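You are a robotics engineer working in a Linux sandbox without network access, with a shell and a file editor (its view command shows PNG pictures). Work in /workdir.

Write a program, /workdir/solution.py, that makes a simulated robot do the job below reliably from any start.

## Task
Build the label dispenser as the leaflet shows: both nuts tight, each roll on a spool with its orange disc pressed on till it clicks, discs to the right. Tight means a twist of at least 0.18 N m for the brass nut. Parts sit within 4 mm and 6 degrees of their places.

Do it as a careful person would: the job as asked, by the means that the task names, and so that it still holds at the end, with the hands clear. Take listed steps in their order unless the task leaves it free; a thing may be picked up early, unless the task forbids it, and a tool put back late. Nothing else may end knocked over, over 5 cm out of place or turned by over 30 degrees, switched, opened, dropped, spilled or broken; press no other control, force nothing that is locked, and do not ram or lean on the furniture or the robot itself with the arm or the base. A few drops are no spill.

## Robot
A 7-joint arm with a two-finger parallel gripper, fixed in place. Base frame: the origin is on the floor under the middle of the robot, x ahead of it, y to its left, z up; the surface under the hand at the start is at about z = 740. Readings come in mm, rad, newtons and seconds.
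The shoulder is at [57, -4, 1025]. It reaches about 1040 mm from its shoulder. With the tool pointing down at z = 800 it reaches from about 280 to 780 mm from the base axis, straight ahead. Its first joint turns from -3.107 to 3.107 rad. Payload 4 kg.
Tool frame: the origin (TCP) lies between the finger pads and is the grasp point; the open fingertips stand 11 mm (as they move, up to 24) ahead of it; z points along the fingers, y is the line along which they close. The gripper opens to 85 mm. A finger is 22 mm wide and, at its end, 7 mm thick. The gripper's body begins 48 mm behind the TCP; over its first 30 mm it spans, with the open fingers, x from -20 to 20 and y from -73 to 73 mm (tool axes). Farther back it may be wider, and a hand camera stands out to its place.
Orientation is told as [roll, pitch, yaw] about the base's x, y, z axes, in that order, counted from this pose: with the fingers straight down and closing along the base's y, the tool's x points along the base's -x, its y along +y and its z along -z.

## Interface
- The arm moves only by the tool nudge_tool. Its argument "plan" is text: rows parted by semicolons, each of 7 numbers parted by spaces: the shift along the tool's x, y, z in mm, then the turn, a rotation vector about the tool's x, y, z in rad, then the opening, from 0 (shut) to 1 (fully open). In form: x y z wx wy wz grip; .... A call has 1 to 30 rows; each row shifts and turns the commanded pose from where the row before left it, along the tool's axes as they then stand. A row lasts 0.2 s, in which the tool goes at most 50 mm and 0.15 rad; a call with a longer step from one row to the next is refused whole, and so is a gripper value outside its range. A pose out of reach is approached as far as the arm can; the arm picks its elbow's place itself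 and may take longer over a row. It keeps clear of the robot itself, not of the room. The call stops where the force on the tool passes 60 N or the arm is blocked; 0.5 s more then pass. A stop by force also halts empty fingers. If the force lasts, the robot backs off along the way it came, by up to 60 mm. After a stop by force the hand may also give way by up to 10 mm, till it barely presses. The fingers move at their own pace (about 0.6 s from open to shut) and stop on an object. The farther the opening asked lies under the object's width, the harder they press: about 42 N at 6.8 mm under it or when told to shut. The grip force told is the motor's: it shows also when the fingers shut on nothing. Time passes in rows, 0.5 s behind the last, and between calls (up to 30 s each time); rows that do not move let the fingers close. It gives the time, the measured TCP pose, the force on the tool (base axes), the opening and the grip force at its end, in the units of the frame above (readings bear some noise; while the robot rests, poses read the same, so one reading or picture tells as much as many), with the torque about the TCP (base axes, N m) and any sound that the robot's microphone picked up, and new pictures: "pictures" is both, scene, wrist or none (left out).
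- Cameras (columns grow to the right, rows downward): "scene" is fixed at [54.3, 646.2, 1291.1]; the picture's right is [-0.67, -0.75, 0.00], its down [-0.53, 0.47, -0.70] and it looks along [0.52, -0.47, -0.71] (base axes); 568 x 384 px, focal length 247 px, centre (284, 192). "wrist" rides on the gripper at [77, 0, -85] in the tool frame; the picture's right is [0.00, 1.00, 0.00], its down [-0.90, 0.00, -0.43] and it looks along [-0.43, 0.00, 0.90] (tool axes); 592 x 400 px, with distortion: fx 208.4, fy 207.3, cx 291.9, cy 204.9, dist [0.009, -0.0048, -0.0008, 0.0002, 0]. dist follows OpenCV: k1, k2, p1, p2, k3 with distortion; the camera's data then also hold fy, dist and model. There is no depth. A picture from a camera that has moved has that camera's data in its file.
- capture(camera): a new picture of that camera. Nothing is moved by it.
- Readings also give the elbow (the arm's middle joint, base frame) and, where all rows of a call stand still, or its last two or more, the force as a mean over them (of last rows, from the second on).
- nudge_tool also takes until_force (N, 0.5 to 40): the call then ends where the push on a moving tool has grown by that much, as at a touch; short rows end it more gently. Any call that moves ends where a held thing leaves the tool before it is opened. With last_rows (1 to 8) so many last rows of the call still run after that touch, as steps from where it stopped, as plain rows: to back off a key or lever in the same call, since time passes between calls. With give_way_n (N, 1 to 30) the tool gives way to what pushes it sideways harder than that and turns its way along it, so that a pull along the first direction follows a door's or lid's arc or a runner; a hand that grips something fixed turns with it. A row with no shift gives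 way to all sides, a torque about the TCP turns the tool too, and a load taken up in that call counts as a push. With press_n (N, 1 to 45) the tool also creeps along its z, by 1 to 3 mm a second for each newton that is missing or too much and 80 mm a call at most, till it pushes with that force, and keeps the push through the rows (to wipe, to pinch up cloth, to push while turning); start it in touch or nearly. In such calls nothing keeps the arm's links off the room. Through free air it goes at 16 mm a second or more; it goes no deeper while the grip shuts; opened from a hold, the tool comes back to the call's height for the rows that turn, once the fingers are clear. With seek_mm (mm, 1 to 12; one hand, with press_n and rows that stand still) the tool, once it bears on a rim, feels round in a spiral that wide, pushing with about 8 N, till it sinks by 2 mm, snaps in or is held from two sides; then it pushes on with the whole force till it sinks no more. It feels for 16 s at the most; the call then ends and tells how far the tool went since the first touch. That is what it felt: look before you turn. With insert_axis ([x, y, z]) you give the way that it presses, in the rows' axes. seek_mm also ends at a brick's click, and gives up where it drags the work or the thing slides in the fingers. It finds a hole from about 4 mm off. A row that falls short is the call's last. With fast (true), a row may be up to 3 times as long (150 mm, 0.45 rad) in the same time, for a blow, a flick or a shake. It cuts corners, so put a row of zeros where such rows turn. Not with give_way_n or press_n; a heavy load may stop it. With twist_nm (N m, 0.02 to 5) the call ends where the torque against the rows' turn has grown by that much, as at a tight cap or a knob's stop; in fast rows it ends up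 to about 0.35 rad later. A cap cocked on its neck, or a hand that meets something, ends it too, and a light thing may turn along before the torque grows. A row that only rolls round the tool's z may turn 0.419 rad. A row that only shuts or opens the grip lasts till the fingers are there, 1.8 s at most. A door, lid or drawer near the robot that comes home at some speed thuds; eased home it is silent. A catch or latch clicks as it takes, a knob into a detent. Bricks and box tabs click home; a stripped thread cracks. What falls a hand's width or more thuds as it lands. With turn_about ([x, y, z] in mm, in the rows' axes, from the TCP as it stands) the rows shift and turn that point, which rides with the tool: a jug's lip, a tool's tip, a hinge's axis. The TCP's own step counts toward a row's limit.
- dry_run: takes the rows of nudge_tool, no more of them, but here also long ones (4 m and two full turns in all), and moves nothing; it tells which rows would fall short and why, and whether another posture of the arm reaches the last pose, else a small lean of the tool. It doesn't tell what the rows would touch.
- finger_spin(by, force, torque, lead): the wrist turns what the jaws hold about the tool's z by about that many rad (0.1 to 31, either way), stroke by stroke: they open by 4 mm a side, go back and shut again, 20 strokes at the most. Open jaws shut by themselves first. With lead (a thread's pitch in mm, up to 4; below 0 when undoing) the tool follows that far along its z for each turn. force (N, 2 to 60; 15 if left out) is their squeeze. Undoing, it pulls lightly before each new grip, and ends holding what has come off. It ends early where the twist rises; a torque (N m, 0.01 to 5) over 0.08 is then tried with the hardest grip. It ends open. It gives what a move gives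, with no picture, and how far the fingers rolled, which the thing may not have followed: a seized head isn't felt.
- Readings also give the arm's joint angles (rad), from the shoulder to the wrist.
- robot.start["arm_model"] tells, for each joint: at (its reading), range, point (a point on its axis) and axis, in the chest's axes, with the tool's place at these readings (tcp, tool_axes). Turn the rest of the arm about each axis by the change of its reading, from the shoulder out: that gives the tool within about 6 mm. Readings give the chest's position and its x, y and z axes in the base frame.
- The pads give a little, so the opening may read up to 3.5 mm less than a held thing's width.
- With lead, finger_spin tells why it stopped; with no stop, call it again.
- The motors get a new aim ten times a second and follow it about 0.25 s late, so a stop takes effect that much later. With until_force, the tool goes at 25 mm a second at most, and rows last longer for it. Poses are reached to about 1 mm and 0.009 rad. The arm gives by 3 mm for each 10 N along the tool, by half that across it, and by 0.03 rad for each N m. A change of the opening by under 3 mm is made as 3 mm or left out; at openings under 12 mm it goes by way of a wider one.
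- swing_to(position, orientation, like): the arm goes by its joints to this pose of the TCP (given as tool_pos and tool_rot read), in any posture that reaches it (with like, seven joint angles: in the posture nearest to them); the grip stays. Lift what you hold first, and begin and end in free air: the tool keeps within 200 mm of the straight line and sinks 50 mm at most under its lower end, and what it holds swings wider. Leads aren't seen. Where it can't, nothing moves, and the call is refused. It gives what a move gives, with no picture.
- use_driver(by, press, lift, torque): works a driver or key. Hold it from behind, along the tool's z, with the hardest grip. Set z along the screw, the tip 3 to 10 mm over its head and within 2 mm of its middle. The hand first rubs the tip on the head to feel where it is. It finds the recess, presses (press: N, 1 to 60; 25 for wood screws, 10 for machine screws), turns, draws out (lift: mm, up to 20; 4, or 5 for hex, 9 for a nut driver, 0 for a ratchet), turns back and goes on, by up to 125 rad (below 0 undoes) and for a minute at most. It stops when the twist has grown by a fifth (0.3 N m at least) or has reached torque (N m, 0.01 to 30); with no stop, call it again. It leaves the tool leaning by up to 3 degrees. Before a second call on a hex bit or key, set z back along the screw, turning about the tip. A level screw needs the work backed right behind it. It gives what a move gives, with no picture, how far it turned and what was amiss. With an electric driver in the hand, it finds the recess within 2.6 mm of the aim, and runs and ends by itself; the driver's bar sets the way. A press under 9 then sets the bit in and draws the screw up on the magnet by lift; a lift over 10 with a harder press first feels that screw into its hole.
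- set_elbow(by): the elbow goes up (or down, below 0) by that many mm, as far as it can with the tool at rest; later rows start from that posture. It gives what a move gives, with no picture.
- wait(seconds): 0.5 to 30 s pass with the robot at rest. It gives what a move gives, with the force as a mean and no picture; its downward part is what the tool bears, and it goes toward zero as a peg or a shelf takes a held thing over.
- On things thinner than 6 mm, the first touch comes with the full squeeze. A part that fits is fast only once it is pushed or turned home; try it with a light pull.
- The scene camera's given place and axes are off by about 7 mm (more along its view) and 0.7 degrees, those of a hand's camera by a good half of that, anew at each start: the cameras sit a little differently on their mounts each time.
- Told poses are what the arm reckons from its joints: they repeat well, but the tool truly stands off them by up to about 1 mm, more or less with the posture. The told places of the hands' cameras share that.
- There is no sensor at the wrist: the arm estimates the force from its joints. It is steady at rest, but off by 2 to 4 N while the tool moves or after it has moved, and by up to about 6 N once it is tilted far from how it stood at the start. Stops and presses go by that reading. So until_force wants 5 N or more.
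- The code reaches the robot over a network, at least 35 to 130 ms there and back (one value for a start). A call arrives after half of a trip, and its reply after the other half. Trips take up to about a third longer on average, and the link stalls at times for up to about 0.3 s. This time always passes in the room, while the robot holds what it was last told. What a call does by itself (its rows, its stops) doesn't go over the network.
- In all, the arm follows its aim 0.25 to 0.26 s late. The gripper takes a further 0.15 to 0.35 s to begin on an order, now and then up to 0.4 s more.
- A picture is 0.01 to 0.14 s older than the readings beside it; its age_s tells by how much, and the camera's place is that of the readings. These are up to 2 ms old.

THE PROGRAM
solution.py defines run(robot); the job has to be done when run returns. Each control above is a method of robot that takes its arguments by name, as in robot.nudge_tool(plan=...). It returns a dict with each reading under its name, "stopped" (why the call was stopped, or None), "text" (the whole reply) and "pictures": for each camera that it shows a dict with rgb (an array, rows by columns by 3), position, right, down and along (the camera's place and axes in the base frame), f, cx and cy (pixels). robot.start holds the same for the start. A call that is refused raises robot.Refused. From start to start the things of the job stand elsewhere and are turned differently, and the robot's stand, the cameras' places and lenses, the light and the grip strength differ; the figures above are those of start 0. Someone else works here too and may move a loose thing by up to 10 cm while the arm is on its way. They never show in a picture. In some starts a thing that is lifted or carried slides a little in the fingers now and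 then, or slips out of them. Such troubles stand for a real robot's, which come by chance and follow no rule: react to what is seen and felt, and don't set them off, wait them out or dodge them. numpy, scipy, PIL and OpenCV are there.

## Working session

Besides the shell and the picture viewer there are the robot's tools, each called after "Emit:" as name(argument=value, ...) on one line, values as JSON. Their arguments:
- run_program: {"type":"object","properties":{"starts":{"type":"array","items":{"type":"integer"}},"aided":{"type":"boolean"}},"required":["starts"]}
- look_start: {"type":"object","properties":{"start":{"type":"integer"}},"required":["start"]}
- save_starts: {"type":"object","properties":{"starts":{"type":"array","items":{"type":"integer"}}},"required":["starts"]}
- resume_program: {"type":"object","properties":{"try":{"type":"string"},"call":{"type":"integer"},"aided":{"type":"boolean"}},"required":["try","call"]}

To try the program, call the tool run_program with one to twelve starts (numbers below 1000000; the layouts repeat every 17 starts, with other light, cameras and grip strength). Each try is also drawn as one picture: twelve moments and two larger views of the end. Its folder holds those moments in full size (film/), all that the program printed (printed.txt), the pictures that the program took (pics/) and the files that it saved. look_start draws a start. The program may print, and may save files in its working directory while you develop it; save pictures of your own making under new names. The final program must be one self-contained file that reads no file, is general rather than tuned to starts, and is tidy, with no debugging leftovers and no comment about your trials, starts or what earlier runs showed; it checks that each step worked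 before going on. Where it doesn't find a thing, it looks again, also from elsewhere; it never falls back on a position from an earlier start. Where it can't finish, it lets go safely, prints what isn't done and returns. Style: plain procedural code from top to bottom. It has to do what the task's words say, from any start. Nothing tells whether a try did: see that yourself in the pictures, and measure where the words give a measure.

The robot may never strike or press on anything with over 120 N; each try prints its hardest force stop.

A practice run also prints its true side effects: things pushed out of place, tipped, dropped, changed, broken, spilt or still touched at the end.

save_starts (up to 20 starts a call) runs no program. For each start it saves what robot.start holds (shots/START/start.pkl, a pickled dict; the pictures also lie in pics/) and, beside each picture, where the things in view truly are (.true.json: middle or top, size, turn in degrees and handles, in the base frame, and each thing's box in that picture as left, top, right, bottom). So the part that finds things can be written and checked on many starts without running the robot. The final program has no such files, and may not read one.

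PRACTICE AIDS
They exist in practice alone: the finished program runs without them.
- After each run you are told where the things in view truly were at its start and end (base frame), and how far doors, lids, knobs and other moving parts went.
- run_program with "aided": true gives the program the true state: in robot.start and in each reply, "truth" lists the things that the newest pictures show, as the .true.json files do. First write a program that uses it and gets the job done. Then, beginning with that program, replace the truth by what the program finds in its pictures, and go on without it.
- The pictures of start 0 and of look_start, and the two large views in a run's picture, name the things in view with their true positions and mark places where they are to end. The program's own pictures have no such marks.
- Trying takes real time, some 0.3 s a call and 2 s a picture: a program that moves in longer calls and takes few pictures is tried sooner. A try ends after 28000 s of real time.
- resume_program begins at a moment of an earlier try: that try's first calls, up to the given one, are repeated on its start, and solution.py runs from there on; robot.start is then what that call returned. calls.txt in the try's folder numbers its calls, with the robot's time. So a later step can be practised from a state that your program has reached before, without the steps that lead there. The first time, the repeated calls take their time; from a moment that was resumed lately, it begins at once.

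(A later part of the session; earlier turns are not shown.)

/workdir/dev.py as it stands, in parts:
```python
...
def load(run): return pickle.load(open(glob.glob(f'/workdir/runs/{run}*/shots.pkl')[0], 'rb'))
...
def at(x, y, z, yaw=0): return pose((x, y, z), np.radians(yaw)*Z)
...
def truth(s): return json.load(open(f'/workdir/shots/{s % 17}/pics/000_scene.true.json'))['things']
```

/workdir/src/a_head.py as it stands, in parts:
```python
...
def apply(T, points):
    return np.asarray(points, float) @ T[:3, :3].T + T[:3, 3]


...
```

```bash
cd /workdir && cat src/c_vision.py src/d_search.py && cat dev.py && cat lib1.py
```

```text
# ---------------------------------------------------------------- pictures

EYE = pose((76.6, 0, -84.3), -0.4451 * Y) @ pose(turn=np.pi / 2 * Z)     # the hand camera in the tool frame


def fingertip(width):
    """How far the fingertips stand ahead of the TCP at an opening."""
    return 24 - 13 * (max(width - 5, 0) / 80) ** 2.3


def hand_boxes(width):
    """The hand as boxes (low corner, high corner) in the tool frame: fingers first."""
    half, tip = width / 2, fingertip(width)
    boxes = []
    for side in (-1, 1):
        for x, y0, y1, z0, z1 in ((11, half, half + 7.5, tip - 9, tip), (11, half, half + 14, tip - 38, tip - 9),
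                                  (19, half + 2, half + 27, tip - 55, tip - 34),
                                  (19, half, 52 + half / 2, -95, tip - 55)):
            boxes.append(((-x, min(side * y0, side * y1), z0), (x, max(side * y0, side * y1), z1)))
    return boxes + [((-20, -40, -80), (20, 40, -48)), ((-56, -40, -135), (40, 40, -80)),
                    ((40, -22, -135), (100, 22, -82)), ((-45, -48, -200), (84, 48, -135)),
                    ((-48, -48, -350), (48, 48, -200))]


def corners(low, high):
    return np.array([(x, y, z) for x in (low[0], high[0]) for y in (low[1], high[1]) for z in (low[2], high[2])])


def make_view(picture, width=None):
    """A picture made ready for fitting; width is the opening, for the hand's camera."""
    view = dict(picture, told=np.eye(4), on_hand=width is not None)
    u, _, vt = np.linalg.svd(np.stack([picture["right"], picture["down"], picture["along"]], 1))
    view["told"][:3, :3] = u @ vt
    view["told"][:3, 3] = picture["position"]
    view["log"] = np.log(cv2.GaussianBlur(picture["rgb"].astype(np.float32), (0, 0), 0.6) + 10)
    free = np.zeros(picture["rgb"].shape[:2], np.float32)
    free[3:-3, 3:-3] = 1
    if view["on_hand"]:
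        view["tool"] = view["told"] @ inv(EYE)
        for box in hand_boxes(width)[:9]:
            hull = cv2.convexHull(np.int32(project(view, apply(view["tool"], corners(*box)))))
            cv2.fillConvexPoly(free, hull, 0)
        free = cv2.erode(free, np.ones((5, 5), np.uint8))
    view["free"] = free
    return view


def camera(view):
    return view["told"] @ S["mount"] if view["on_hand"] else view["told"]


def project(view, points, lens=None):
    p = apply(inv(camera(view) if lens is None else lens), points)
    depth = np.maximum(p[..., 2], 0.4 * np.hypot(p[..., 0], p[..., 1]) + 1e-6)
    x, y = p[..., 0] / depth, p[..., 1] / depth
    k1, k2, p1, p2, _ = view.get("dist", np.zeros(5))
    r2 = x * x + y * y
    grow = 1 + k1 * r2 + k2 * r2 * r2
    column = view["f"] * (x * grow + 2 * p1 * x * y + p2 * (r2 + 2 * x * x)) + view["cx"]
    row = view.get("fy", view["f"]) * (y * grow + p1 * (r2 + 2 * y * y) + 2 * p2 * x * y) + view["cy"]
    return np.stack([column, row], -1)


def sample(image, pixels):
    flat = pixels.astype(np.float32).reshape(len(pixels), -1, 2)
    values = cv2.remap(image, flat[..., 0], flat[..., 1], cv2.INTER_LINEAR, borderMode=cv2.BORDER_REPLICATE)
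    return values.reshape(pixels.shape[:-1] + image.shape[2:])


# ---------------------------------------------------------------- fitting a shape to pictures

def placed(model, T):
    return [(name, T @ local) for name, local in model]


def scan(view, model, T, reach, others):
    """The model's visible edge points, and the picture's edge strength across each, in half pixels."""
    edges = outline(placed(model, T), camera(view)[:3, 3], others)
    if len(edges):
        edges = edges[sample(view["free"], project(view, edges[:, :3])) > 0.9]
    if len(edges) < 4:
        return None
    at = project(view, edges[:, :3])
    along = project(view, edges[:, :3] + 0.2 * edges[:, 3:]) - at
    along /= np.linalg.norm(along, axis=1, keepdims=True) + 1e-9
    normal = along[:, ::-1] * (1, -1)
    steps = np.arange(-2 * reach - 2, 2 * reach + 3) / 2
    across = at[:, None] + steps[:, None] * normal[:, None]
    strip = sample(view["log"], across[:, :, None] + np.array([-1.5, 0, 1.5])[:, None] * along[:, None, None]).mean(2)
    slope = np.sqrt(((strip[:, 2:] - strip[:, :-2]) ** 2).mean(2)) * sample(view["free"], across[:, 1:-1])
    before, slope, after = slope[:, :-2], slope[:, 1:-1], slope[:, 2:]
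    peak = (slope >= before) & (slope > after) & (slope > 0.5 * cv2.dilate(slope, np.ones((1, 11), np.uint8)))
    strength = peak * np.clip(slope - 0.018, 0, None) / (slope + 0.02)
    offset = steps[2:-2] + 0.25 * (after - before) / np.maximum(2 * slope - before - after, 1e-6)
    return dict(view=view, points=apply(inv(T), edges[:, :3]), at=at, normal=normal, strength=strength, offset=offset)


def nudged(T, frame, by):
    return frame @ pose(by[:3], by[3:]) @ inv(frame) @ T


def misfit(scans, T, mount=None):
    """How far, in pixels, the scanned points lie from where they were scanned when the model is at T."""
    return np.concatenate([((project(s["view"], apply(T, s["points"]), None if mount is None else s["view"]["told"] @ mount)
                             - s["at"]) * s["normal"]).sum(1) for s in scans])


def nearest_edges(scans, near):
    strength, offset = (np.vstack([s[key] for s in scans]) for key in ("strength", "offset"))
    best = (strength * np.exp(-0.5 * (offset / near) ** 2)).argmax(1)
    rows = np.arange(len(best))
    return offset[rows, best], strength[rows, best]


def solve(residual, count, weight, scale):
    """Robust least squares; the unknowns are in units of their expected spread."""
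    r = residual(np.zeros(count))
    J = np.stack([(residual(0.01 * e) - r) / 0.01 for e in np.eye(count)], 1)
    x = np.zeros(count)
    for soft in (4, 2, 1, 1, 1, 1):
        w = weight / (1 + ((r + J @ x) / (scale * soft)) ** 2) ** 2
        x = -np.linalg.solve(J.T @ (J * w[:, None]) + np.eye(count), J.T @ (w * r))
    return x


def fit(views, model, T, spread, frame=None, others=(), reach=10):
    """Moves the model from T onto the pictures' edges. spread says how far it may shift along and turn
    about the axes of frame. Gives the pose and the share of its outline that was seen there."""
    frame = pose(T[:3, 3]) if frame is None else frame
    spread = np.array(spread, float)
    ways = np.diag(spread)[spread > 0]
    dice = np.random.default_rng(0)
    for stage, span in enumerate((reach, 3, 2, 2)):
        scans = [s for s in (scan(view, model, T, span, others) for view in views) if s]
        if not scans:
            return T, 0.0
        if stage == 3 or not len(ways):
            offset, strength = nearest_edges(scans, 0.8)
            return T, float(((abs(offset) < 0.9) & (strength > 0.15)).sum() / (len(offset) + 4))
        if stage == 0:
            J = np.stack([misfit(scans, nudged(T, frame, 0.01 * way)) / 0.01 for way in ways])
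            strength = np.vstack([s["strength"] for s in scans]).astype(np.float32)
            keep = dice.permutation(len(strength))[:400]
            tries = dice.uniform(-1, 1, (3000, len(ways)))
            for blur in (1.5, 1.2, 0.9, 0.7, 0.6):
                bell = np.exp(-0.5 * (np.arange(-8, 9) / 2 / blur) ** 2).astype(np.float32)
                worth = np.max([b * np.roll(np.pad(strength[keep], ((0, 0), (9, 9))), k - 8, 1)
                                for k, b in enumerate(bell)], 0)
                index = np.clip(np.round(2 * tries @ J[:, keep]).astype(int) + 2 * span + 9, 0, worth.shape[1] - 1)
                score = worth[np.arange(len(keep)), index].mean(1) - 0.015 * (tries ** 2).mean(1)
                best = tries[np.argsort(-score)[:40]]
                jitter = 0.5 * blur * np.linalg.cholesky(inv(J @ J.T / J.shape[1] + 9 * np.eye(len(ways))))
                tries = np.vstack([best, np.repeat(best, 30, 0) + dice.normal(size=(1200, len(ways))) @ jitter.T])
            T = nudged(T, frame, best[0] @ ways)
        else:
            offset, strength = nearest_edges(scans, span / 2.5)
            step = solve(lambda x: misfit(scans, nudged(T, frame, x @ ways)) - offset, len(ways), strength, 0.7)
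            T = nudged(T, frame, step @ ways)


# ---------------------------------------------------------------- searching a picture for a part

def single(name):
    return [(name, np.eye(4))]


BASE = [("base", np.eye(4)), ("slots", np.eye(4))] + [("stud", pose((x, STUD_Y, 0))) for x in (-STUD_X, STUD_X)]
ROD = [("rod", pose(turn=np.pi / 2 * Y))]

# Colours as ranges of (red less green, red and green less blue, brightness less the picture's median), in logs.
GREY = ((-0.2, 0.15), (-0.25, 0.25), (-0.6, 1.6))
BLACK = ((-0.25, 0.2), (-0.35, 0.25), (-3.0, -0.25))
WOOD = ((0.1, 0.55), (0.15, 0.8), (-1.0, 0.8))

# Per kind: its model, its colour, and the angle after which it looks the same again (0: round).
KINDS = {
    "base": (BASE, ((-0.4, 0.0), (-0.6, -0.1), (-1.2, 0.2)), 2 * np.pi),
    "plate": (single("plate"), GREY, 2 * np.pi),
    "bar": (single("bar"), GREY, np.pi),
    "nut": (single("nut"), ((-0.05, 0.4), (0.4, 2.5), (-1.2, 1.2)), 0),
    "rubber rod": (ROD, BLACK, np.pi),
    "steel rod": (ROD, GREY, np.pi),
    "holder": (single("holder"), WOOD, np.pi),
    "spool": (single("spool"), BLACK, 0),
    "red roll": (single("roll"), ((0.45, 2.0), (0.15, 0.95), (-1.2, 0.8)), 0),
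    "yellow roll": (single("roll"), ((-0.1, 0.4), (0.6, 2.5), (-1.0, 0.8)), 0),
    "blue roll": (single("roll"), ((-1.6, -0.3), (-1.6, -0.5), (-1.0, 0.8)), 0),
    "disc": (single("disc"), ((0.25, 1.2), (0.3, 2.0), (-0.8, 1.0)), 0),
}


def likeness(view, colour):
    """Per pixel, how well the picture has the colour, from 0 to 1."""
    if colour not in view:
        red, green, blue = np.moveaxis(cv2.GaussianBlur(view["log"], (0, 0), 0.8), 2, 0)
        bright = (red + green + blue) / 3
        parts = (red - green, (red + green) / 2 - blue, bright - np.median(bright[view["free"] > 0]))
        view[colour] = view["free"].copy()
        for value, (low, high) in zip(parts, colour):
            view[colour] *= np.clip(1 + np.minimum(value - low, high - value) / 0.12, 0, 1)
    return view[colour]


def top_points(pieces):
    """Points spread over the faces of the pieces that look upward, away from the rims."""
    edges = np.vstack([apply(T, SHAPES[name]["edges"][:, :3]) for name, T in pieces])
    low, high = edges.min(0), edges.max(0)
    step = max(2.0, np.prod(high[:2] - low[:2]) ** 0.5 / 40)
    grid = np.stack(np.meshgrid(np.arange(low[0] - step, high[0] + 2 * step, step),
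                                np.arange(low[1] - step, high[1] + 2 * step, step),
                                np.arange(high[2] - 0.6, low[2], -1.5)), -1)
    solid = np.any([inside(name, apply(inv(T), grid)) for name, T in pieces], 0)
    tops = np.take_along_axis(grid, solid.argmax(2)[:, :, None, None], 2)[:, :, 0]
    tops = tops[cv2.erode(solid.any(2).astype(np.uint8), np.ones((3, 3), np.uint8)) > 0]
    return tops[np.random.default_rng(0).permutation(len(tops))[:40]] + 0.6 * Z


def colour_share(views, kind, T):
    model, colour, _ = KINDS[kind]
    points = top_points(placed(model, T))
    good = sum(sample(likeness(view, colour), project(view, points)).sum() for view in views)
    seen = sum(sample(view["free"], project(view, points)).sum() for view in views)
    return float(good / (seen + 1))


def search(view, kind, lying, middle, half, count, yaws=None):
    """The likeliest poses of a kind of part within half of middle. lying is its pose at the origin;
    it is tried at every place and yaw."""
    model, colour, period = KINDS[kind]
    cell = 2.0 if view["on_hand"] else 4.0
    if yaws is None:
        yaws = np.arange(0, period if abs(lying[2, 2]) > 0.99 else 2 * np.pi, 0.025 * cell) if period or lying[2, 2] < 0.99 else [0.0]
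    edges = outline(placed(model, lying), (0, 0, 1300.0))
    edges = edges[np.random.default_rng(0).permutation(len(edges))[:110]]
    tops = top_points(placed(model, lying))[:20]
    margin = int(np.hypot(edges[:, 0], edges[:, 1]).max() / cell) + 2
    size = 2 * int(half / cell) + 1
    axis = (np.arange(size + 2 * margin) - margin - size // 2) * cell
    x, y = np.meshgrid(middle[0] + axis, middle[1] + axis)
    layers = {}
    for height in {round(z / 5) * 5 for z in np.r_[edges[:, 2], tops[:, 2]]}:
        pixels = project(view, np.stack([x, y, height + 0 * x], -1))
        image = sample(view["log"], pixels)
        dx, dy = (cv2.Sobel(image, -1, *order, scale=1 / 8) for order in ((1, 0), (0, 1)))
        a, b = (dx * dx - dy * dy).mean(2), (2 * dx * dy).mean(2)
        power = np.hypot(a, b) + 1e-9
        gain = sample(view["free"], pixels) / (power + 0.03 * np.sqrt(power) + 0.0003)
        layers[height] = (cv2.GaussianBlur(a * gain, (0, 0), 0.8), cv2.GaussianBlur(b * gain, (0, 0), 0.8),
                          sample(likeness(view, colour), pixels))

    def window(point, which):
        column, row = np.round(point[:2] / cell).astype(int) + margin
        return layers[round(point[2] / 5) * 5][which][row:row + size, column:column + size]

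    best, best_yaw = np.zeros((size, size), np.float32), np.zeros((size, size))
    for yaw in yaws:
        spin = pose(turn=yaw * Z)
        score = np.zeros((size, size), np.float32)
        for point, twice in zip(apply(spin, edges[:, :3]), 2 * (np.arctan2(edges[:, 4], edges[:, 3]) + yaw)):
            cv2.scaleAdd(window(point, 0), -np.cos(twice), score, score)
            cv2.scaleAdd(window(point, 1), -np.sin(twice), score, score)
        score *= 0.15 + sum(window(point, 2) for point in apply(spin, tops)) / len(tops)
        best_yaw[score > best] = yaw
        best = np.maximum(best, score)
    found = []
    while len(found) < count and best.max() > 0:
        row, column = np.unravel_index(best.argmax(), best.shape)
        found.append(pose((x[0, column + margin], y[row + margin, 0], 0), best_yaw[row, column] * Z) @ lying)
        cv2.circle(best, (int(column), int(row)), int(12 / cell), 0, -1)
    return found


import glob, pickle, os
for _f in sorted(glob.glob('/workdir/src/[a-y]_*.py')): exec(compile(open(_f).read(), _f, 'exec'))
np.set_printoptions(suppress=True, precision=2, linewidth=170)
def load(run): return pickle.load(open(glob.glob(f'/workdir/runs/{run}*/shots.pkl')[0], 'rb'))
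def over(view, model, T, sc=3, crop=None, others=(), gamma=0.7):
    im = cv2.resize((255*(view['rgb'][:, :, ::-1]/255.)**gamma).astype('uint8'), None, fx=sc, fy=sc, interpolation=cv2.INTER_CUBIC)
    e = outline(placed(model, T), camera(view)[:3, 3], others); a = project(view, e[:, :3]); fr = sample(view['free'], a) > 0.9 if len(a) else []
    b = project(view, e[:, :3] + e[:, 3:]*0.3) - a; b /= np.linalg.norm(b, axis=1, keepdims=True) + 1e-9; a = (a + 0.5)*sc - 0.5
    for q, t, f in zip(a, b, fr):
        if abs(q).max() < 5000: cv2.line(im, tuple(np.int32(np.round((q - t*1.5)*16))), tuple(np.int32(np.round((q + t*1.5)*16))), (0, 0, 255) if f else (255, 0, 0), 1, cv2.LINE_AA, 4)
    if crop and len(a):
        w, h = crop if isinstance(crop, tuple) else (crop, crop); half = np.array([w, h])//2
        c = np.clip(np.median(a, 0).astype(int), half, np.array(im.shape[1::-1]) - half); im = im[c[1]-half[1]:c[1]+half[1], c[0]-half[0]:c[0]+half[0]]
    return im.copy()
def label(im, t): cv2.putText(im, str(t), (3, 14), 0, 0.45, (0, 255, 255), 1); return im
def out(ims, cols, f='/workdir/tmp/a.png'):
    h = max(i.shape[0] for i in ims); w = max(i.shape[1] for i in ims)
    ims = [cv2.copyMakeBorder(i, 0, h-i.shape[0], 0, w-i.shape[1], cv2.BORDER_CONSTANT) for i in ims]
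    while len(ims) % cols: ims.append(np.zeros_like(ims[0]))
    cv2.imwrite(f, np.vstack([np.hstack(ims[i:i+cols]) for i in range(0, len(ims), cols)]))
def one(name): return [(name, np.eye(4))]
def at(x, y, z, yaw=0): return pose((x, y, z), np.radians(yaw)*Z)
def xyz(T): return np.r_[T[:3, 3], np.degrees(heading(T[:3, 0]))]
def tune(name, make, P, cases, steps=(0.8, 0.4, 0.2, 0.1), spread=(1, 1, 0, 0, 0, 0)):
    """cases: [views, T, others]"""
    P = dict(P)
    def score(P):
        SHAPES[name] = make(**P); tot = 0; n = 0
        for views, T, others in cases:
            for v in views:
                s = scan(v, one(name), T, 3, others)
                if s: tot += (s['strength']*np.exp(-0.5*(s['offset']/0.6)**2)).max(1).sum(); n += len(s['at'])
        return tot/n
    for st in steps:
        SHAPES[name] = make(**P)
        for c in cases: c[1], q = fit(c[0], one(name), c[1], spread, others=c[2], reach=4)
        best = score(P)
        for rep in range(2):
            for k in P:
                for d in (st, -st):
                    while True:
                        Q = dict(P); Q[k] = round(Q[k] + d, 2); s = score(Q)
                        if s > best: best, P = s, Q
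                        else: break
    SHAPES[name] = make(**P); print(name, round(best, 3), P, [xyz(c[1]) for c in cases]); return P
import json, time
def truth(s): return json.load(open(f'/workdir/shots/{s % 17}/pics/000_scene.true.json'))['things']
import numpy as np, cv2, pickle
from scipy.spatial.transform import Rotation as Rot
Z = np.array([0., 0., 1.])
R0 = np.diag([-1., 1., -1.])
S = {}
def log(*a):
    with open('log.txt', 'a') as f: print(*a, file=f)
def rot_of(rpy): return Rot.from_euler('xyz', rpy).as_matrix() @ R0
def rpy_of(R): return Rot.from_matrix(R @ R0).as_euler('xyz')
def Rv(v): return cv2.Rodrigues(np.array(v, float))[0]
def vec(R): return Rot.from_matrix(R).as_rotvec()
def flat(a): return np.array([np.cos(a), np.sin(a), 0.])
def hand(az, tilt=0.):
    """camera toward az; fingers lean toward az by tilt"""
    d = flat(az); x = d*np.cos(tilt) + Z*np.sin(tilt); z = d*np.sin(tilt) - Z*np.cos(tilt)
    return np.stack([x, np.cross(z, x), z], 1)
def fk(q):
    m = S['arm']; R = np.eye(3); t = m['chest'].copy(); ax = []; pt = []
    for a, p, d in zip(m['axis'], m['point'], q - m['at']):
        ax.append(R @ a); pt.append(R @ p + t); T = Rv(a*d); t = t + R @ (p - T @ p); R = R @ T
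    return R @ m['tcp'] + t, R @ m['tool_axes'].T, np.array(ax), np.array(pt)
def ik(p, R, q, n=12):
    q = q.copy(); lo, hi = S['arm']['range'].T
    for _ in range(n):
        a, A, ax, pt = fk(q)
        e = np.r_[(p - a)/300, vec(R @ A.T)]; J = np.c_[np.cross(ax, a - pt)/300, ax].T
        P = J.T @ np.linalg.inv(J @ J.T + 1e-4*np.eye(6))
        dq = P @ e; q = q + dq*min(1, 0.4/max(1e-9, abs(dq).max()))
    return q, np.linalg.norm(e)
def init(robot):
    S['robot'] = robot; note(robot.start); S['g'] = 1.0; S['shots'] = []
    S['p'], S['R'] = S['mp'], S['mR']
    S['arm'] = {k: np.array(v, float) for k, v in robot.start['arm_model'].items()}
    S['arm']['chest'] = np.array(robot.start['chest position'], float)
def note(r):
    S['r'] = r; S['mp'] = np.array(r['tool_pos'], float); S['mR'] = rot_of(r['tool_rot']); S['q'] = np.array(r['joint angles'], float)
def txt(rows): return '; '.join(' '.join('%.4f' % v for v in r) for r in rows)
def path(p0, A, p, R, extra=0., step=45., turn=0.14):
    c = np.cross(A[:, 2], R[:, 2]); s = np.linalg.norm(c)
    lean = c/max(s, 1e-9)*np.arctan2(s, A[:, 2] @ R[:, 2])
    roll = vec((Rv(lean) @ A).T @ R)[2] + extra
    n = int(max(1, np.ceil(np.linalg.norm(p - p0)/step), np.ceil(np.hypot(np.linalg.norm(lean), roll)/turn)))
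    return [(p0 + (p - p0)*k, Rv(lean*k) @ A @ Rv(Z*roll*k)) for k in np.arange(1, n + 1)/n]
def rows_of(poses, g):
    p, R = S['p'], S['R']; rows = []
    for a, A in poses:
        rows.append([*(R.T @ (a - p)), *vec(R.T @ A), g]); p, R = a, A
    return rows
def send(poses, g=None, **kw):
    g = S['g'] if g is None else g
    for i in range(0, len(poses), 30):
        r = S['robot'].nudge_tool(plan=txt(rows_of(poses[i:i+30], g)), **kw)
        note(r); S['g'] = g; S['p'], S['R'] = poses[i:i+30][-1]
        log('go', np.round(S['p'], 1), 'err', np.round(S['mp'] - S['p'], 1), np.round(vec(S['mR'] @ S['R'].T), 3), 'F', r['force'], r['wrist_torque'], r['gripper_width'], np.round(S['q'], 2), r['stopped'] or '', [l for l in r['text'].split('\n')[12:] if 'chest' not in l])
        if r['stopped'] or np.linalg.norm(S['mp'] - S['p']) > 4 or np.linalg.norm(vec(S['mR'] @ S['R'].T)) > 0.04:
            log('SHORT', r['text'])
            S['p'], S['R'] = S['mp'], S['mR']; break
    return r
def go(p, R=None, g=None, hold=0, step=45., **kw):
    p = np.array(p, float); R = S['R'] if R is None else R
    q = S['q']
    for a, A in path(S['p'], S['R'], p, R): q, _ = ik(a, A, q, 3)
    extra = 0.
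    if abs(q[6]) > np.pi + 0.1:
        extra = 2*np.pi*np.sign(q[6])*ROLL
    return send(path(S['p'], S['R'], p, R, extra, step) + [(p, R)]*hold, g, **kw)
ROLL = 1
def snap(name, cam='wrist'):
    r = S['robot'].capture(camera=cam)
    pic = r['pictures'][cam]
    S['shots'].append(dict(name=name, pic=pic, r={k: v for k, v in r.items() if k != 'pictures'}, last={k: v for k, v in S['r'].items() if k != 'pictures'}))
    pickle.dump(S['shots'], open('shots.pkl', 'wb'))
    return r
CAM_P = np.array([77., 0, -85])
```

```bash
cd /workdir && cat t3.py e1.py mont.py up.py && ls runs/007_start0 runs/006_start0 && python -c "
import pickle
s=pickle.load(open('shots/0/start.pkl','rb'))
print(s.keys()); print(s['arm_model']); print({k:v for k,v in s['pictures']['wrist'].items() if k!='rgb'})
import json
for t in json.load(open('shots/0/pics/000_scene.true.json'))['things']: print(t)
"
```

```text
from dev import *
xb,cal=pickle.load(open('tmp/cal0.pkl','rb')); S['mount']=pose(cal[:3],cal[3:])
V=[make_view(s['pic'],s['last']['gripper_width']) for s in load('006')]
W=[make_view(s['pic'],s['last']['gripper_width']) for s in load('007')[:12]]
def run(robot):
    init(robot); z = Z
    def elbow(by):
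        r = robot.set_elbow(by=by); note(r); log('ELBOW', r['text'].replace('\n', '|'))
    log(robot.start['elbow']); elbow(200)
    go([560, 100, 900], hand(0.2)); elbow(200)
    def side(name, t, az, tilt, dist, h, roll=0, g=None, lat=0):
        R = hand(np.radians(az), np.radians(tilt)) @ Rv(Z*np.radians(roll)); p = np.array([t[0], t[1], 740 + h]) - flat(np.radians(az))*dist + flat(np.radians(az+90))*lat
        go(S['p']*[1, 1, 0] + 930*z); go(p*[1, 1, 0] + 930*z, R, g); go(p, hold=2); snap(name)
    side('roll', [709, 153], 10, 75, 60, 60)
    side('spool', [643, 270], 5, 80, 40, 62, g=1)
    side('spool', [643, 270], 5, 80, 60, 75, roll=-90, g=0)
    go(S['p'] + 100*z); go([450, 300, 930], hand(0.7), 1); elbow(200)
    side('stud', [469-97+45, 405+97+45], 50, 80, 60, 60, g=1)
    go(S['p'] + 100*z); go([250, 450, 930], hand(1.2), 1); elbow(200)
    side('disc', [106, 495], 140, 70, 60, 30, roll=90, g=0)
    side('nut', [38, 452], 150, 70, 60, 30, roll=90, g=0)
    go(S['p'] + 150*z); go([250, 450, 930], hand(1.2), 1); elbow(200)
    for g in (1, 0.7, 0.45, 0.3, 0.17, 0):
        go([250, 450, 930], hand(1.2), g, hold=5); snap('g%.2f' % g)
    for az, g in ((48, 1), (138, 1), (138, 0.3)):
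        go([235, 485, 1080], hand(np.radians(az)), g, hold=4); snap('hand', 'scene')
    for g in (1, 0.7, 0.45, 0.17, 0):
        go([250, 390, 800], hand(np.radians(135)), g, hold=4)
        go([250, 390, 740], until_force=6); log(S['r']['text'].replace('\n', '|'))
        r = robot.wait(seconds=0.5); note(r); log('TOUCH', g, r['tool_pos'], r['force'], r['gripper_width'])
import sys,pickle,cv2,numpy as np
# mont.py run out scale cols crop idx...
sh=pickle.load(open(sys.argv[1]+'/shots.pkl','rb')); out,sc,cols,crop=sys.argv[2],float(sys.argv[3]),int(sys.argv[4]),sys.argv[5]
idx=[int(i) for i in sys.argv[6:]] or range(len(sh))
ims=[]
for i in idx:
    im=sh[i]['pic']['rgb'][:,:,::-1]
    if crop!='-':
        a,b,c,d=map(int,crop.split(',')); im=im[b:d,a:c]
    im=cv2.resize(im,None,fx=sc,fy=sc,interpolation=cv2.INTER_CUBIC if sc>=1 else cv2.INTER_AREA)
    im=(255*(im/255.)**0.75).astype('uint8')
    cv2.putText(im,f"{i} {sh[i]['name']}",(3,14),0,0.5,(0,255,255),1); ims.append(im)
h=max(i.shape[0] for i in ims);w=max(i.shape[1] for i in ims)
ims=[cv2.copyMakeBorder(i,0,h-i.shape[0],0,w-i.shape[1],cv2.BORDER_CONSTANT) for i in ims]
while len(ims)%cols: ims.append(np.zeros_like(ims[0]))
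cv2.imwrite(out,np.vstack([np.hstack(ims[i:i+cols]) for i in range(0,len(ims),cols)]))
import sys,cv2,numpy as np
# usage: up.py out scale cols [crop x0,y0,x1,y1|-] files...
out,sc,cols,crop=sys.argv[1],float(sys.argv[2]),int(sys.argv[3]),sys.argv[4]
ims=[]
for f in sys.argv[5:]:
    im=cv2.imread(f)
    if crop!='-':
        a,b,c,d=map(int,crop.split(',')); im=im[b:d,a:c]
    ims.append(cv2.resize(im,None,fx=sc,fy=sc,interpolation=cv2.INTER_CUBIC))
h=max(i.shape[0] for i in ims);w=max(i.shape[1] for i in ims)
ims=[cv2.copyMakeBorder(i,0,h-i.shape[0],0,w-i.shape[1],cv2.BORDER_CONSTANT) for i in ims]
while len(ims)%cols: ims.append(np.zeros_like(ims[0]))
cv2.imwrite(out,np.vstack([np.hstack(ims[i:i+cols]) for i in range(0,len(ims),cols)]))
runs/006_start0:
calls.txt
film
film.png
log.txt
pics
printed.txt
shots.pkl
solution.py

runs/007_start0:
calls.txt
film
film.png
log.txt
pics
printed.txt
shots.pkl
solution.py
dict_keys(['stopped', 'text', 'clock', 'tool_pos', 'tool_rot', 'force', 'wrist_torque', 'gripper_width', 'grasp_force', 'joint angles', 'elbow', 'chest position', 'chest axes', 'pictures', 'arm_model'])
{'at': [-0.69778, 0.87441, -1.45037, 1.39068, 0.86568, 1.59453, 2.48343], 'range': [[-3.05433, 3.05433], [-2.19911, 2.19911], [-3.05433, 3.05433], [0.03491, 2.53073], [-3.05433, 3.05433], [-2.04204, 2.04204], [-3.05433, 3.05433]], 'point': [[60.0, 0.0, -128.4], [56.5, -4.1, 0.0], [176.1, -112.7, 134.9], [297.2, -213.2, 274.8], [459.4, -82.6, 284.7], [543.1, -17.7, 287.2], [543.0, -17.4, 119.8]], 'axis': [[0.0, 0.0, 1.0], [0.6425, 0.7663, 0.0], [-0.5879, 0.4929, -0.6415], [-0.4108, 0.5012, 0.7616], [-0.7909, -0.6114, -0.0242], [-0.6116, 0.7911, 0.0004], [-0.0002, -0.0007, 1.0]], 'slides': [False, False, False, False, False, False, False], 'tcp': [543.0, -17.3, -22.3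], 'tool_axes': [[-1.0, 0.0001, -0.0002], [0.0001, 1.0, 0.0007], [0.0002, 0.0007, -1.0]]}
{'position': array([ 466.5,  -17.6, 1086.8]), 'right': array([-7.e-04,  1.e+00,  2.e-03]), 'down': array([ 9.019e-01, -2.000e-04,  4.320e-01]), 'along': array([ 0.432 ,  0.0021, -0.9019]), 'f': 208.4, 'cx': 291.9, 'cy': 204.9, 'fy': 207.3, 'dist': array([ 0.009 , -0.0048, -0.0008,  0.0002,  0.    ]), 'model': 'radial', 'age_s': 0.022}
{'name': 'dispenser base', 'centre': [469.0, 405.0, 763.0], 'size': [310.0, 170.0, 45.0], 'yaw': -45.0, 'tilt': 0, 'foot_top_z': [740.0, 785.0], 'box': [208, 164, 285, 255]}
{'name': 'side plate', 'centre': [187.0, 609.0, 769.0], 'size': [14.0, 150.0, 58.0], 'yaw': -41.0, 'tilt': 0, 'foot_top_z': [740.0, 798.0], 'box': [214, 329, 294, 346]}
{'name': 'side plate', 'centre': [239.0, 585.0, 769.0], 'size': [14.0, 150.0, 58.0], 'yaw': -57.0, 'tilt': 0, 'foot_top_z': [740.0, 798.0], 'box': [214, 295, 284, 326]}
{'name': 'side plate', 'centre': [288.0, 559.0, 769.0], 'size': [14.0, 150.0, 58.0], 'yaw': -45.0, 'tilt': 0, 'foot_top_z': [740.0, 798.0], 'box': [210, 271, 279, 292]}
{'name': 'side plate', 'centre': [312.0, 528.0, 769.0], 'size': [14.0, 150.0, 58.0], 'yaw': -52.0, 'tilt': 0, 'foot_top_z': [740.0, 798.0], 'box': [218, 254, 282, 279]}
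{'name': 'locking bar', 'centre': [371.0, 298.0, 746.0], 'size': [304.0, 20.0, 12.0], 'yaw': -36.0, 'tilt': 0, 'foot_top_z': [740.0, 752.0], 'box': [293, 171, 316, 254]}
{'name': 'steel rod', 'centre': [339.0, 210.0, 757.0], 'size': [16.0, 16.0, 238.0], 'yaw': 41.0, 'tilt': 90, 'foot_top_z': [748.0, 766.0], 'box': [329, 167, 335, 229]}
{'name': 'rubber rod', 'centre': [306.0, 181.0, 757.0], 'size': [16.0, 16.0, 238.0], 'yaw': 41.0, 'tilt': 90, 'foot_top_z': [748.0, 766.0], 'box': [343, 168, 352, 231]}
{'name': 'spool', 'centre': [510.0, 150.0, 780.0], 'size': [58.0, 58.0, 66.0], 'yaw': -48.0, 'tilt': 0, 'foot_top_z': [747.0, 813.0], 'box': [297, 146, 314, 166]}
{'name': 'red label roll', 'centre': [649.0, 35.0, 760.0], 'size': [51.0, 51.0, 40.0], 'yaw': 129.0, 'tilt': 0, 'foot_top_z': [740.0, 780.0], 'box': [294, 123, 308, 139]}
{'name': 'spool', 'centre': [576.0, 210.0, 780.0], 'size': [58.0, 58.0, 66.0], 'yaw': -48.0, 'tilt': 0, 'foot_top_z': [747.0, 813.0], 'box': [271, 144, 288, 164]}
{'name': 'yellow label roll', 'centre': [709.0, 153.0, 760.0], 'size': [51.0, 51.0, 40.0], 'yaw': 80.0, 'tilt': 0, 'foot_top_z': [740.0, 780.0], 'box': [261, 128, 275, 144]}
{'name': 'spool', 'centre': [643.0, 270.0, 780.0], 'size': [58.0, 58.0, 66.0], 'yaw': -48.0, 'tilt': 0, 'foot_top_z': [747.0, 813.0], 'box': [245, 143, 262, 162]}
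{'name': 'blue label roll', 'centre': [540.0, 46.0, 760.0], 'size': [51.0, 51.0, 40.0], 'yaw': 162.0, 'tilt': 0, 'foot_top_z': [740.0, 780.0], 'box': [312, 135, 327, 152]}
{'name': 'brass nut', 'centre': [38.0, 452.0, 747.0], 'size': [29.0, 29.0, 15.0], 'yaw': 39.0, 'tilt': 0, 'foot_top_z': [740.0, 755.0], 'box': [361, 335, 378, 355]}
{'name': 'brass nut', 'centre': [204.0, 301.0, 747.0], 'size': [29.0, 29.0, 15.0], 'yaw': -89.0, 'tilt': 0, 'foot_top_z': [740.0, 755.0], 'box': [343, 237, 355, 249]}
```

View /workdir/start0/pics/000_scene.png

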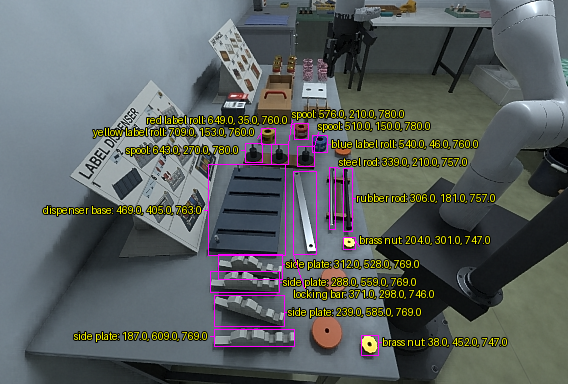

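View /workdir/tmp/all0.png

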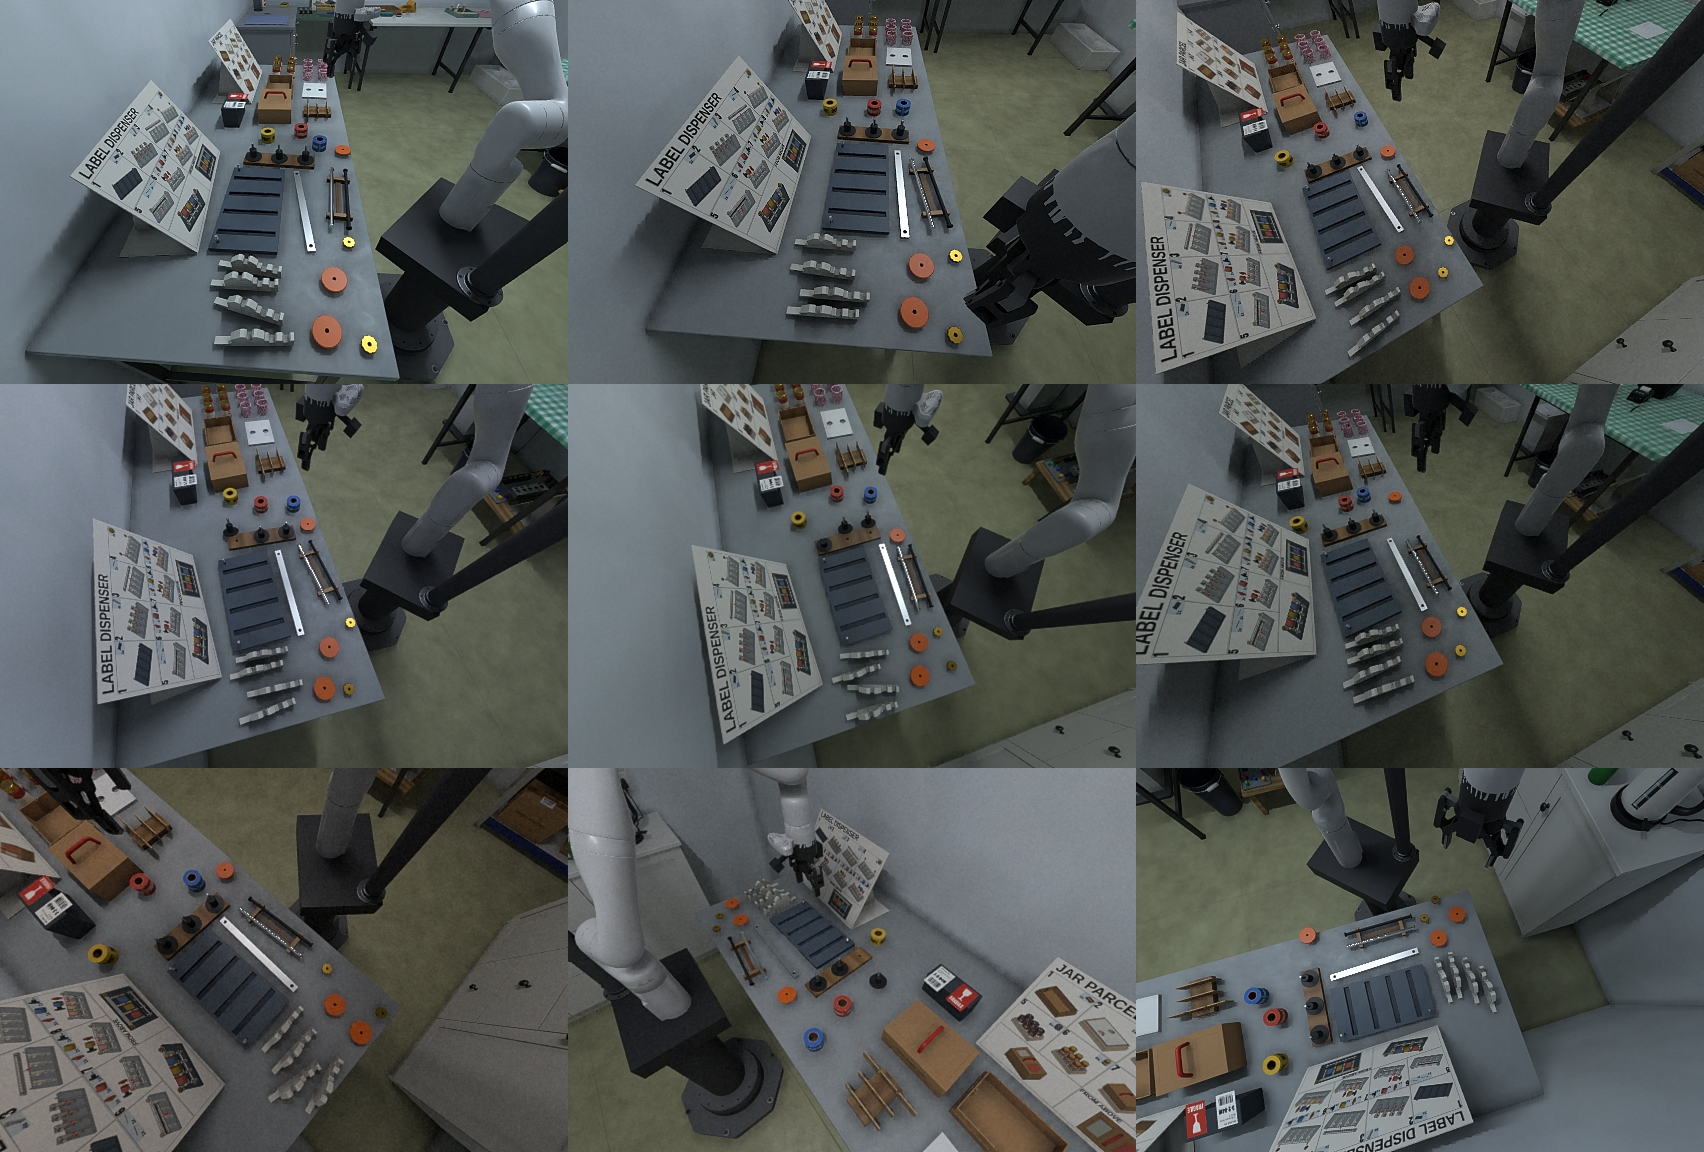

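```bash
cd /workdir && python mont.py runs/006_start0 tmp/a.png 0.8 4 - && python - <<'E'
from dev import *
for s in range(17):
    T=truth(s); b=[t for t in T if t['name']=='dispenser base'][0]
    B=at(*b['centre'][:2],740,b['yaw'])
    st=pickle.load(open(f'shots/{s}/start.pkl','rb'))
    print(s,'base',b['centre'][:2],b['yaw'],'robot in base',np.round(apply(inv(B),(60,0,740))[:2]),'tool',np.round(st['tool_pos']),np.round(st['tool_rot'],1),'chestz',st['chest position'][2])
    print('   ',' '.join('%s(%d,%d)'%(t['name'].split()[0][:3] if 'roll' in t['name'] or 'rod' in t['name'] else t['name'].split()[-1][:3],*apply(inv(B),t['centre'])[:2]) for t in T if t is not b))
E
```

```text
0 base [469.0, 405.0] -45.0 robot in base [  -3. -576.] tool [ 543.  -17. 1002.] [0. 0. 0.] chestz 1024.8
    pla(-343,-55) pla(-289,-35) pla(-236,-19) pla(-197,-24) bar(6,-144) ste(45,-229) rub(43,-273) spo(209,-151) red(388,-134) spo(213,-62) yel(347,-8) spo(218,27) blu(304,-203) nut(-337,-271) nut(-113,-260)
1 base [517.0, 366.0] -46.0 robot in base [ -54. -583.] tool [ 169.  473. 1010.] [0. 0. 0.] chestz 1024.8
    pla(-343,54) pla(-309,34) pla(-260,68) pla(-196,71) bar(-9,-119) ste(-16,-175) rub(-9,-218) spo(215,-124) red(353,-32) spo(217,-33) yel(343,132) spo(219,56) blu(362,-140) nut(-361,-211) nut(-200,-240)
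2 base [570.0, 412.0] -45.0 robot in base [ -69. -652.] tool [ 414.  159. 1090.] [-0.  0. -0.] chestz 1024.8
    pla(-364,22) pla(-309,-3) pla(-249,17) pla(-213,32) bar(4,-141) ste(-31,-216) rub(-28,-260) spo(205,-151) red(394,-53) spo(205,-61) yel(312,110) spo(205,28) blu(381,-219) nut(-317,-208) nut(-243,-273)
3 base [445.0, 470.0] -43.0 robot in base [  39. -606.] tool [ 441.  132. 1038.] [ 0. -0.  0.] chestz 1024.9
    pla(-323,27) pla(-277,-3) pla(-219,33) pla(-184,9) bar(-8,-118) ste(26,-211) rub(30,-255) spo(207,-171) red(355,-112) spo(214,-81) yel(427,-7) spo(273,21) blu(325,-234) nut(-332,-196) nut(-163,-270)
4 base [473.0, 342.0] -44.0 robot in base [ -60. -533.] tool [ 537.   20. 1008.] [0. 0. 0.] chestz 1024.8
    pla(-349,57) pla(-295,35) pla(-242,70) pla(-198,31) bar(-6,-146) ste(-5,-198) rub(-9,-242) spo(252,-138) red(404,-60) spo(255,-46) yel(330,112) spo(202,48) blu(358,-185) nut(-313,-219) nut(-206,-221)
5 base [522.0, 472.0] -39.0 robot in base [ -62. -658.] tool [ 405.  191. 1022.] [-0.  0.  0.] chestz 1024.8
    pla(-315,35) pla(-268,47) pla(-226,23) pla(-186,17) bar(-30,-151) ste(-40,-206) rub(-41,-250) spo(222,-147) red(365,-69) spo(224,-57) yel(331,121) spo(227,32) blu(384,-152) nut(-325,-177) nut(-237,-239)
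6 base [381.0, 451.0] -43.0 robot in base [  73. -549.] tool [ 488.  173. 1034.] [ 0. -0.  0.] chestz 1024.8
    pla(-353,14) pla(-295,58) pla(-246,5) pla(-189,-16) bar(2,-123) ste(14,-192) rub(15,-236) spo(200,-148) red(410,-48) spo(205,-58) yel(322,169) spo(209,31) blu(299,-161) nut(-362,-222) nut(-176,-219)
7 base [550.0, 1.0] -88.0 robot in base [ -16. -490.] tool [542. -42. 980.] [0. 0. 0.] chestz 1024.7
    pla(-337,-14) pla(-291,-15) pla(-249,-12) pla(-200,-6) bar(-14,-146) ste(-33,-218) rub(-39,-261) spo(210,-120) red(324,-113) spo(210,-30) yel(189,164) spo(323,34) blu(352,-237) nut(-300,-221) nut(-242,-259)
8 base [462.0, 382.0] -46.0 robot in base [  -4. -555.] tool [ 102.  436. 1077.] [0. 0. 0.] chestz 1024.8
    pla(-335,51) pla(-292,11) pla(-247,-19) pla(-208,-15) bar(-2,-128) ste(-47,-210) rub(-47,-254) spo(211,-136) red(335,-44) spo(211,-45) yel(353,91) spo(212,44) blu(384,-126) nut(-263,-295) nut(-206,-239)
9 base [520.0, 49.0] -92.0 robot in base [  65. -458.] tool [ 346.  303. 1047.] [0. 0. 0.] chestz 1024.9
    pla(-351,1) pla(-293,142) pla(-238,9) pla(-193,39) bar(64,140) ste(-62,-149) rub(-58,-193) spo(215,-122) red(300,15) spo(209,-32) yel(314,180) spo(204,57) blu(303,-81) nut(-346,-228) nut(-116,-258)
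10 base [483.0, 493.0] -51.0 robot in base [ 117. -639.] tool [  62.  456. 1009.] [0. 0. 0.] chestz 1024.9
    pla(-333,43) pla(-286,-18) pla(-230,-52) pla(-195,-9) bar(15,-163) ste(62,-207) rub(64,-250) spo(237,-122) red(413,-41) spo(327,45) yel(302,169) spo(209,109) blu(404,-148) nut(-315,-234) nut(-238,-271)
11 base [562.0, 438.0] -43.0 robot in base [ -68. -663.] tool [ 132.  440. 1073.] [0. 0. 0.] chestz 1024.8
    pla(-329,42) pla(-277,35) pla(-235,-18) pla(-190,9) bar(18,-148) ste(5,-209) rub(-1,-253) spo(228,-155) red(373,-74) spo(229,-65) yel(333,16) spo(230,24) blu(416,-168) nut(-332,-241) nut(-182,-252)
12 base [372.0, 505.0] -45.0 robot in base [ 136. -578.] tool [229. 437. 992.] [-0. -0.  0.] chestz 1024.7
    pla(-357,98) pla(-311,31) pla(-250,42) pla(-197,25) bar(-32,-121) ste(-35,-182) rub(-36,-226) spo(280,-144) red(332,-12) spo(212,-9) yel(362,160) spo(241,128) blu(374,-100) nut(-265,-208) nut(-198,-221)
13 base [536.0, 460.0] -44.0 robot in base [ -23. -662.] tool [ 343.  375. 1022.] [0. 0. 0.] chestz 1024.8
    pla(-347,-15) pla(-303,1) pla(-241,-2) pla(-192,15) bar(-68,-119) ste(-29,-208) rub(-26,-252) spo(226,-185) red(311,-44) spo(220,-95) yel(350,44) spo(237,145) blu(340,-142) nut(-351,-260) nut(-246,-270)
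14 base [432.0, 426.0] -50.0 robot in base [  87. -559.] tool [  15.  376. 1064.] [0. 0. 0.] chestz 1024.9
    pla(-358,-35) pla(-311,-13) pla(-253,-25) pla(-198,1) bar(-26,-137) ste(2,-207) rub(9,-249) spo(242,-147) red(402,-46) spo(235,-58) yel(345,33) spo(230,31) blu(327,-124) nut(-328,-254) nut(-220,-266)
15 base [507.0, 422.0] -45.0 robot in base [ -18. -614.] tool [ 356.  291. 1046.] [0. 0. 0.] chestz 1024.8
    pla(-360,-32) pla(-303,12) pla(-254,-41) pla(-209,-4) bar(-2,-135) ste(-47,-205) rub(-52,-248) spo(206,-164) red(330,-179) spo(207,-74) yel(334,23) spo(225,160) blu(318,-76) nut(-340,-237) nut(-227,-274)
16 base [413.0, 426.0] -45.0 robot in base [  52. -551.] tool [ 502.   74. 1082.] [ 0.  0. -0.] chestz 1024.8
    pla(-333,46) pla(-291,41) pla(-245,19) pla(-195,-12) bar(-14,-147) ste(-41,-205) rub(-42,-250) spo(224,-111) red(387,-101) spo(236,-22) yel(334,60) spo(248,67) blu(385,-234) nut(-341,-234) nut(-248,-235)
```

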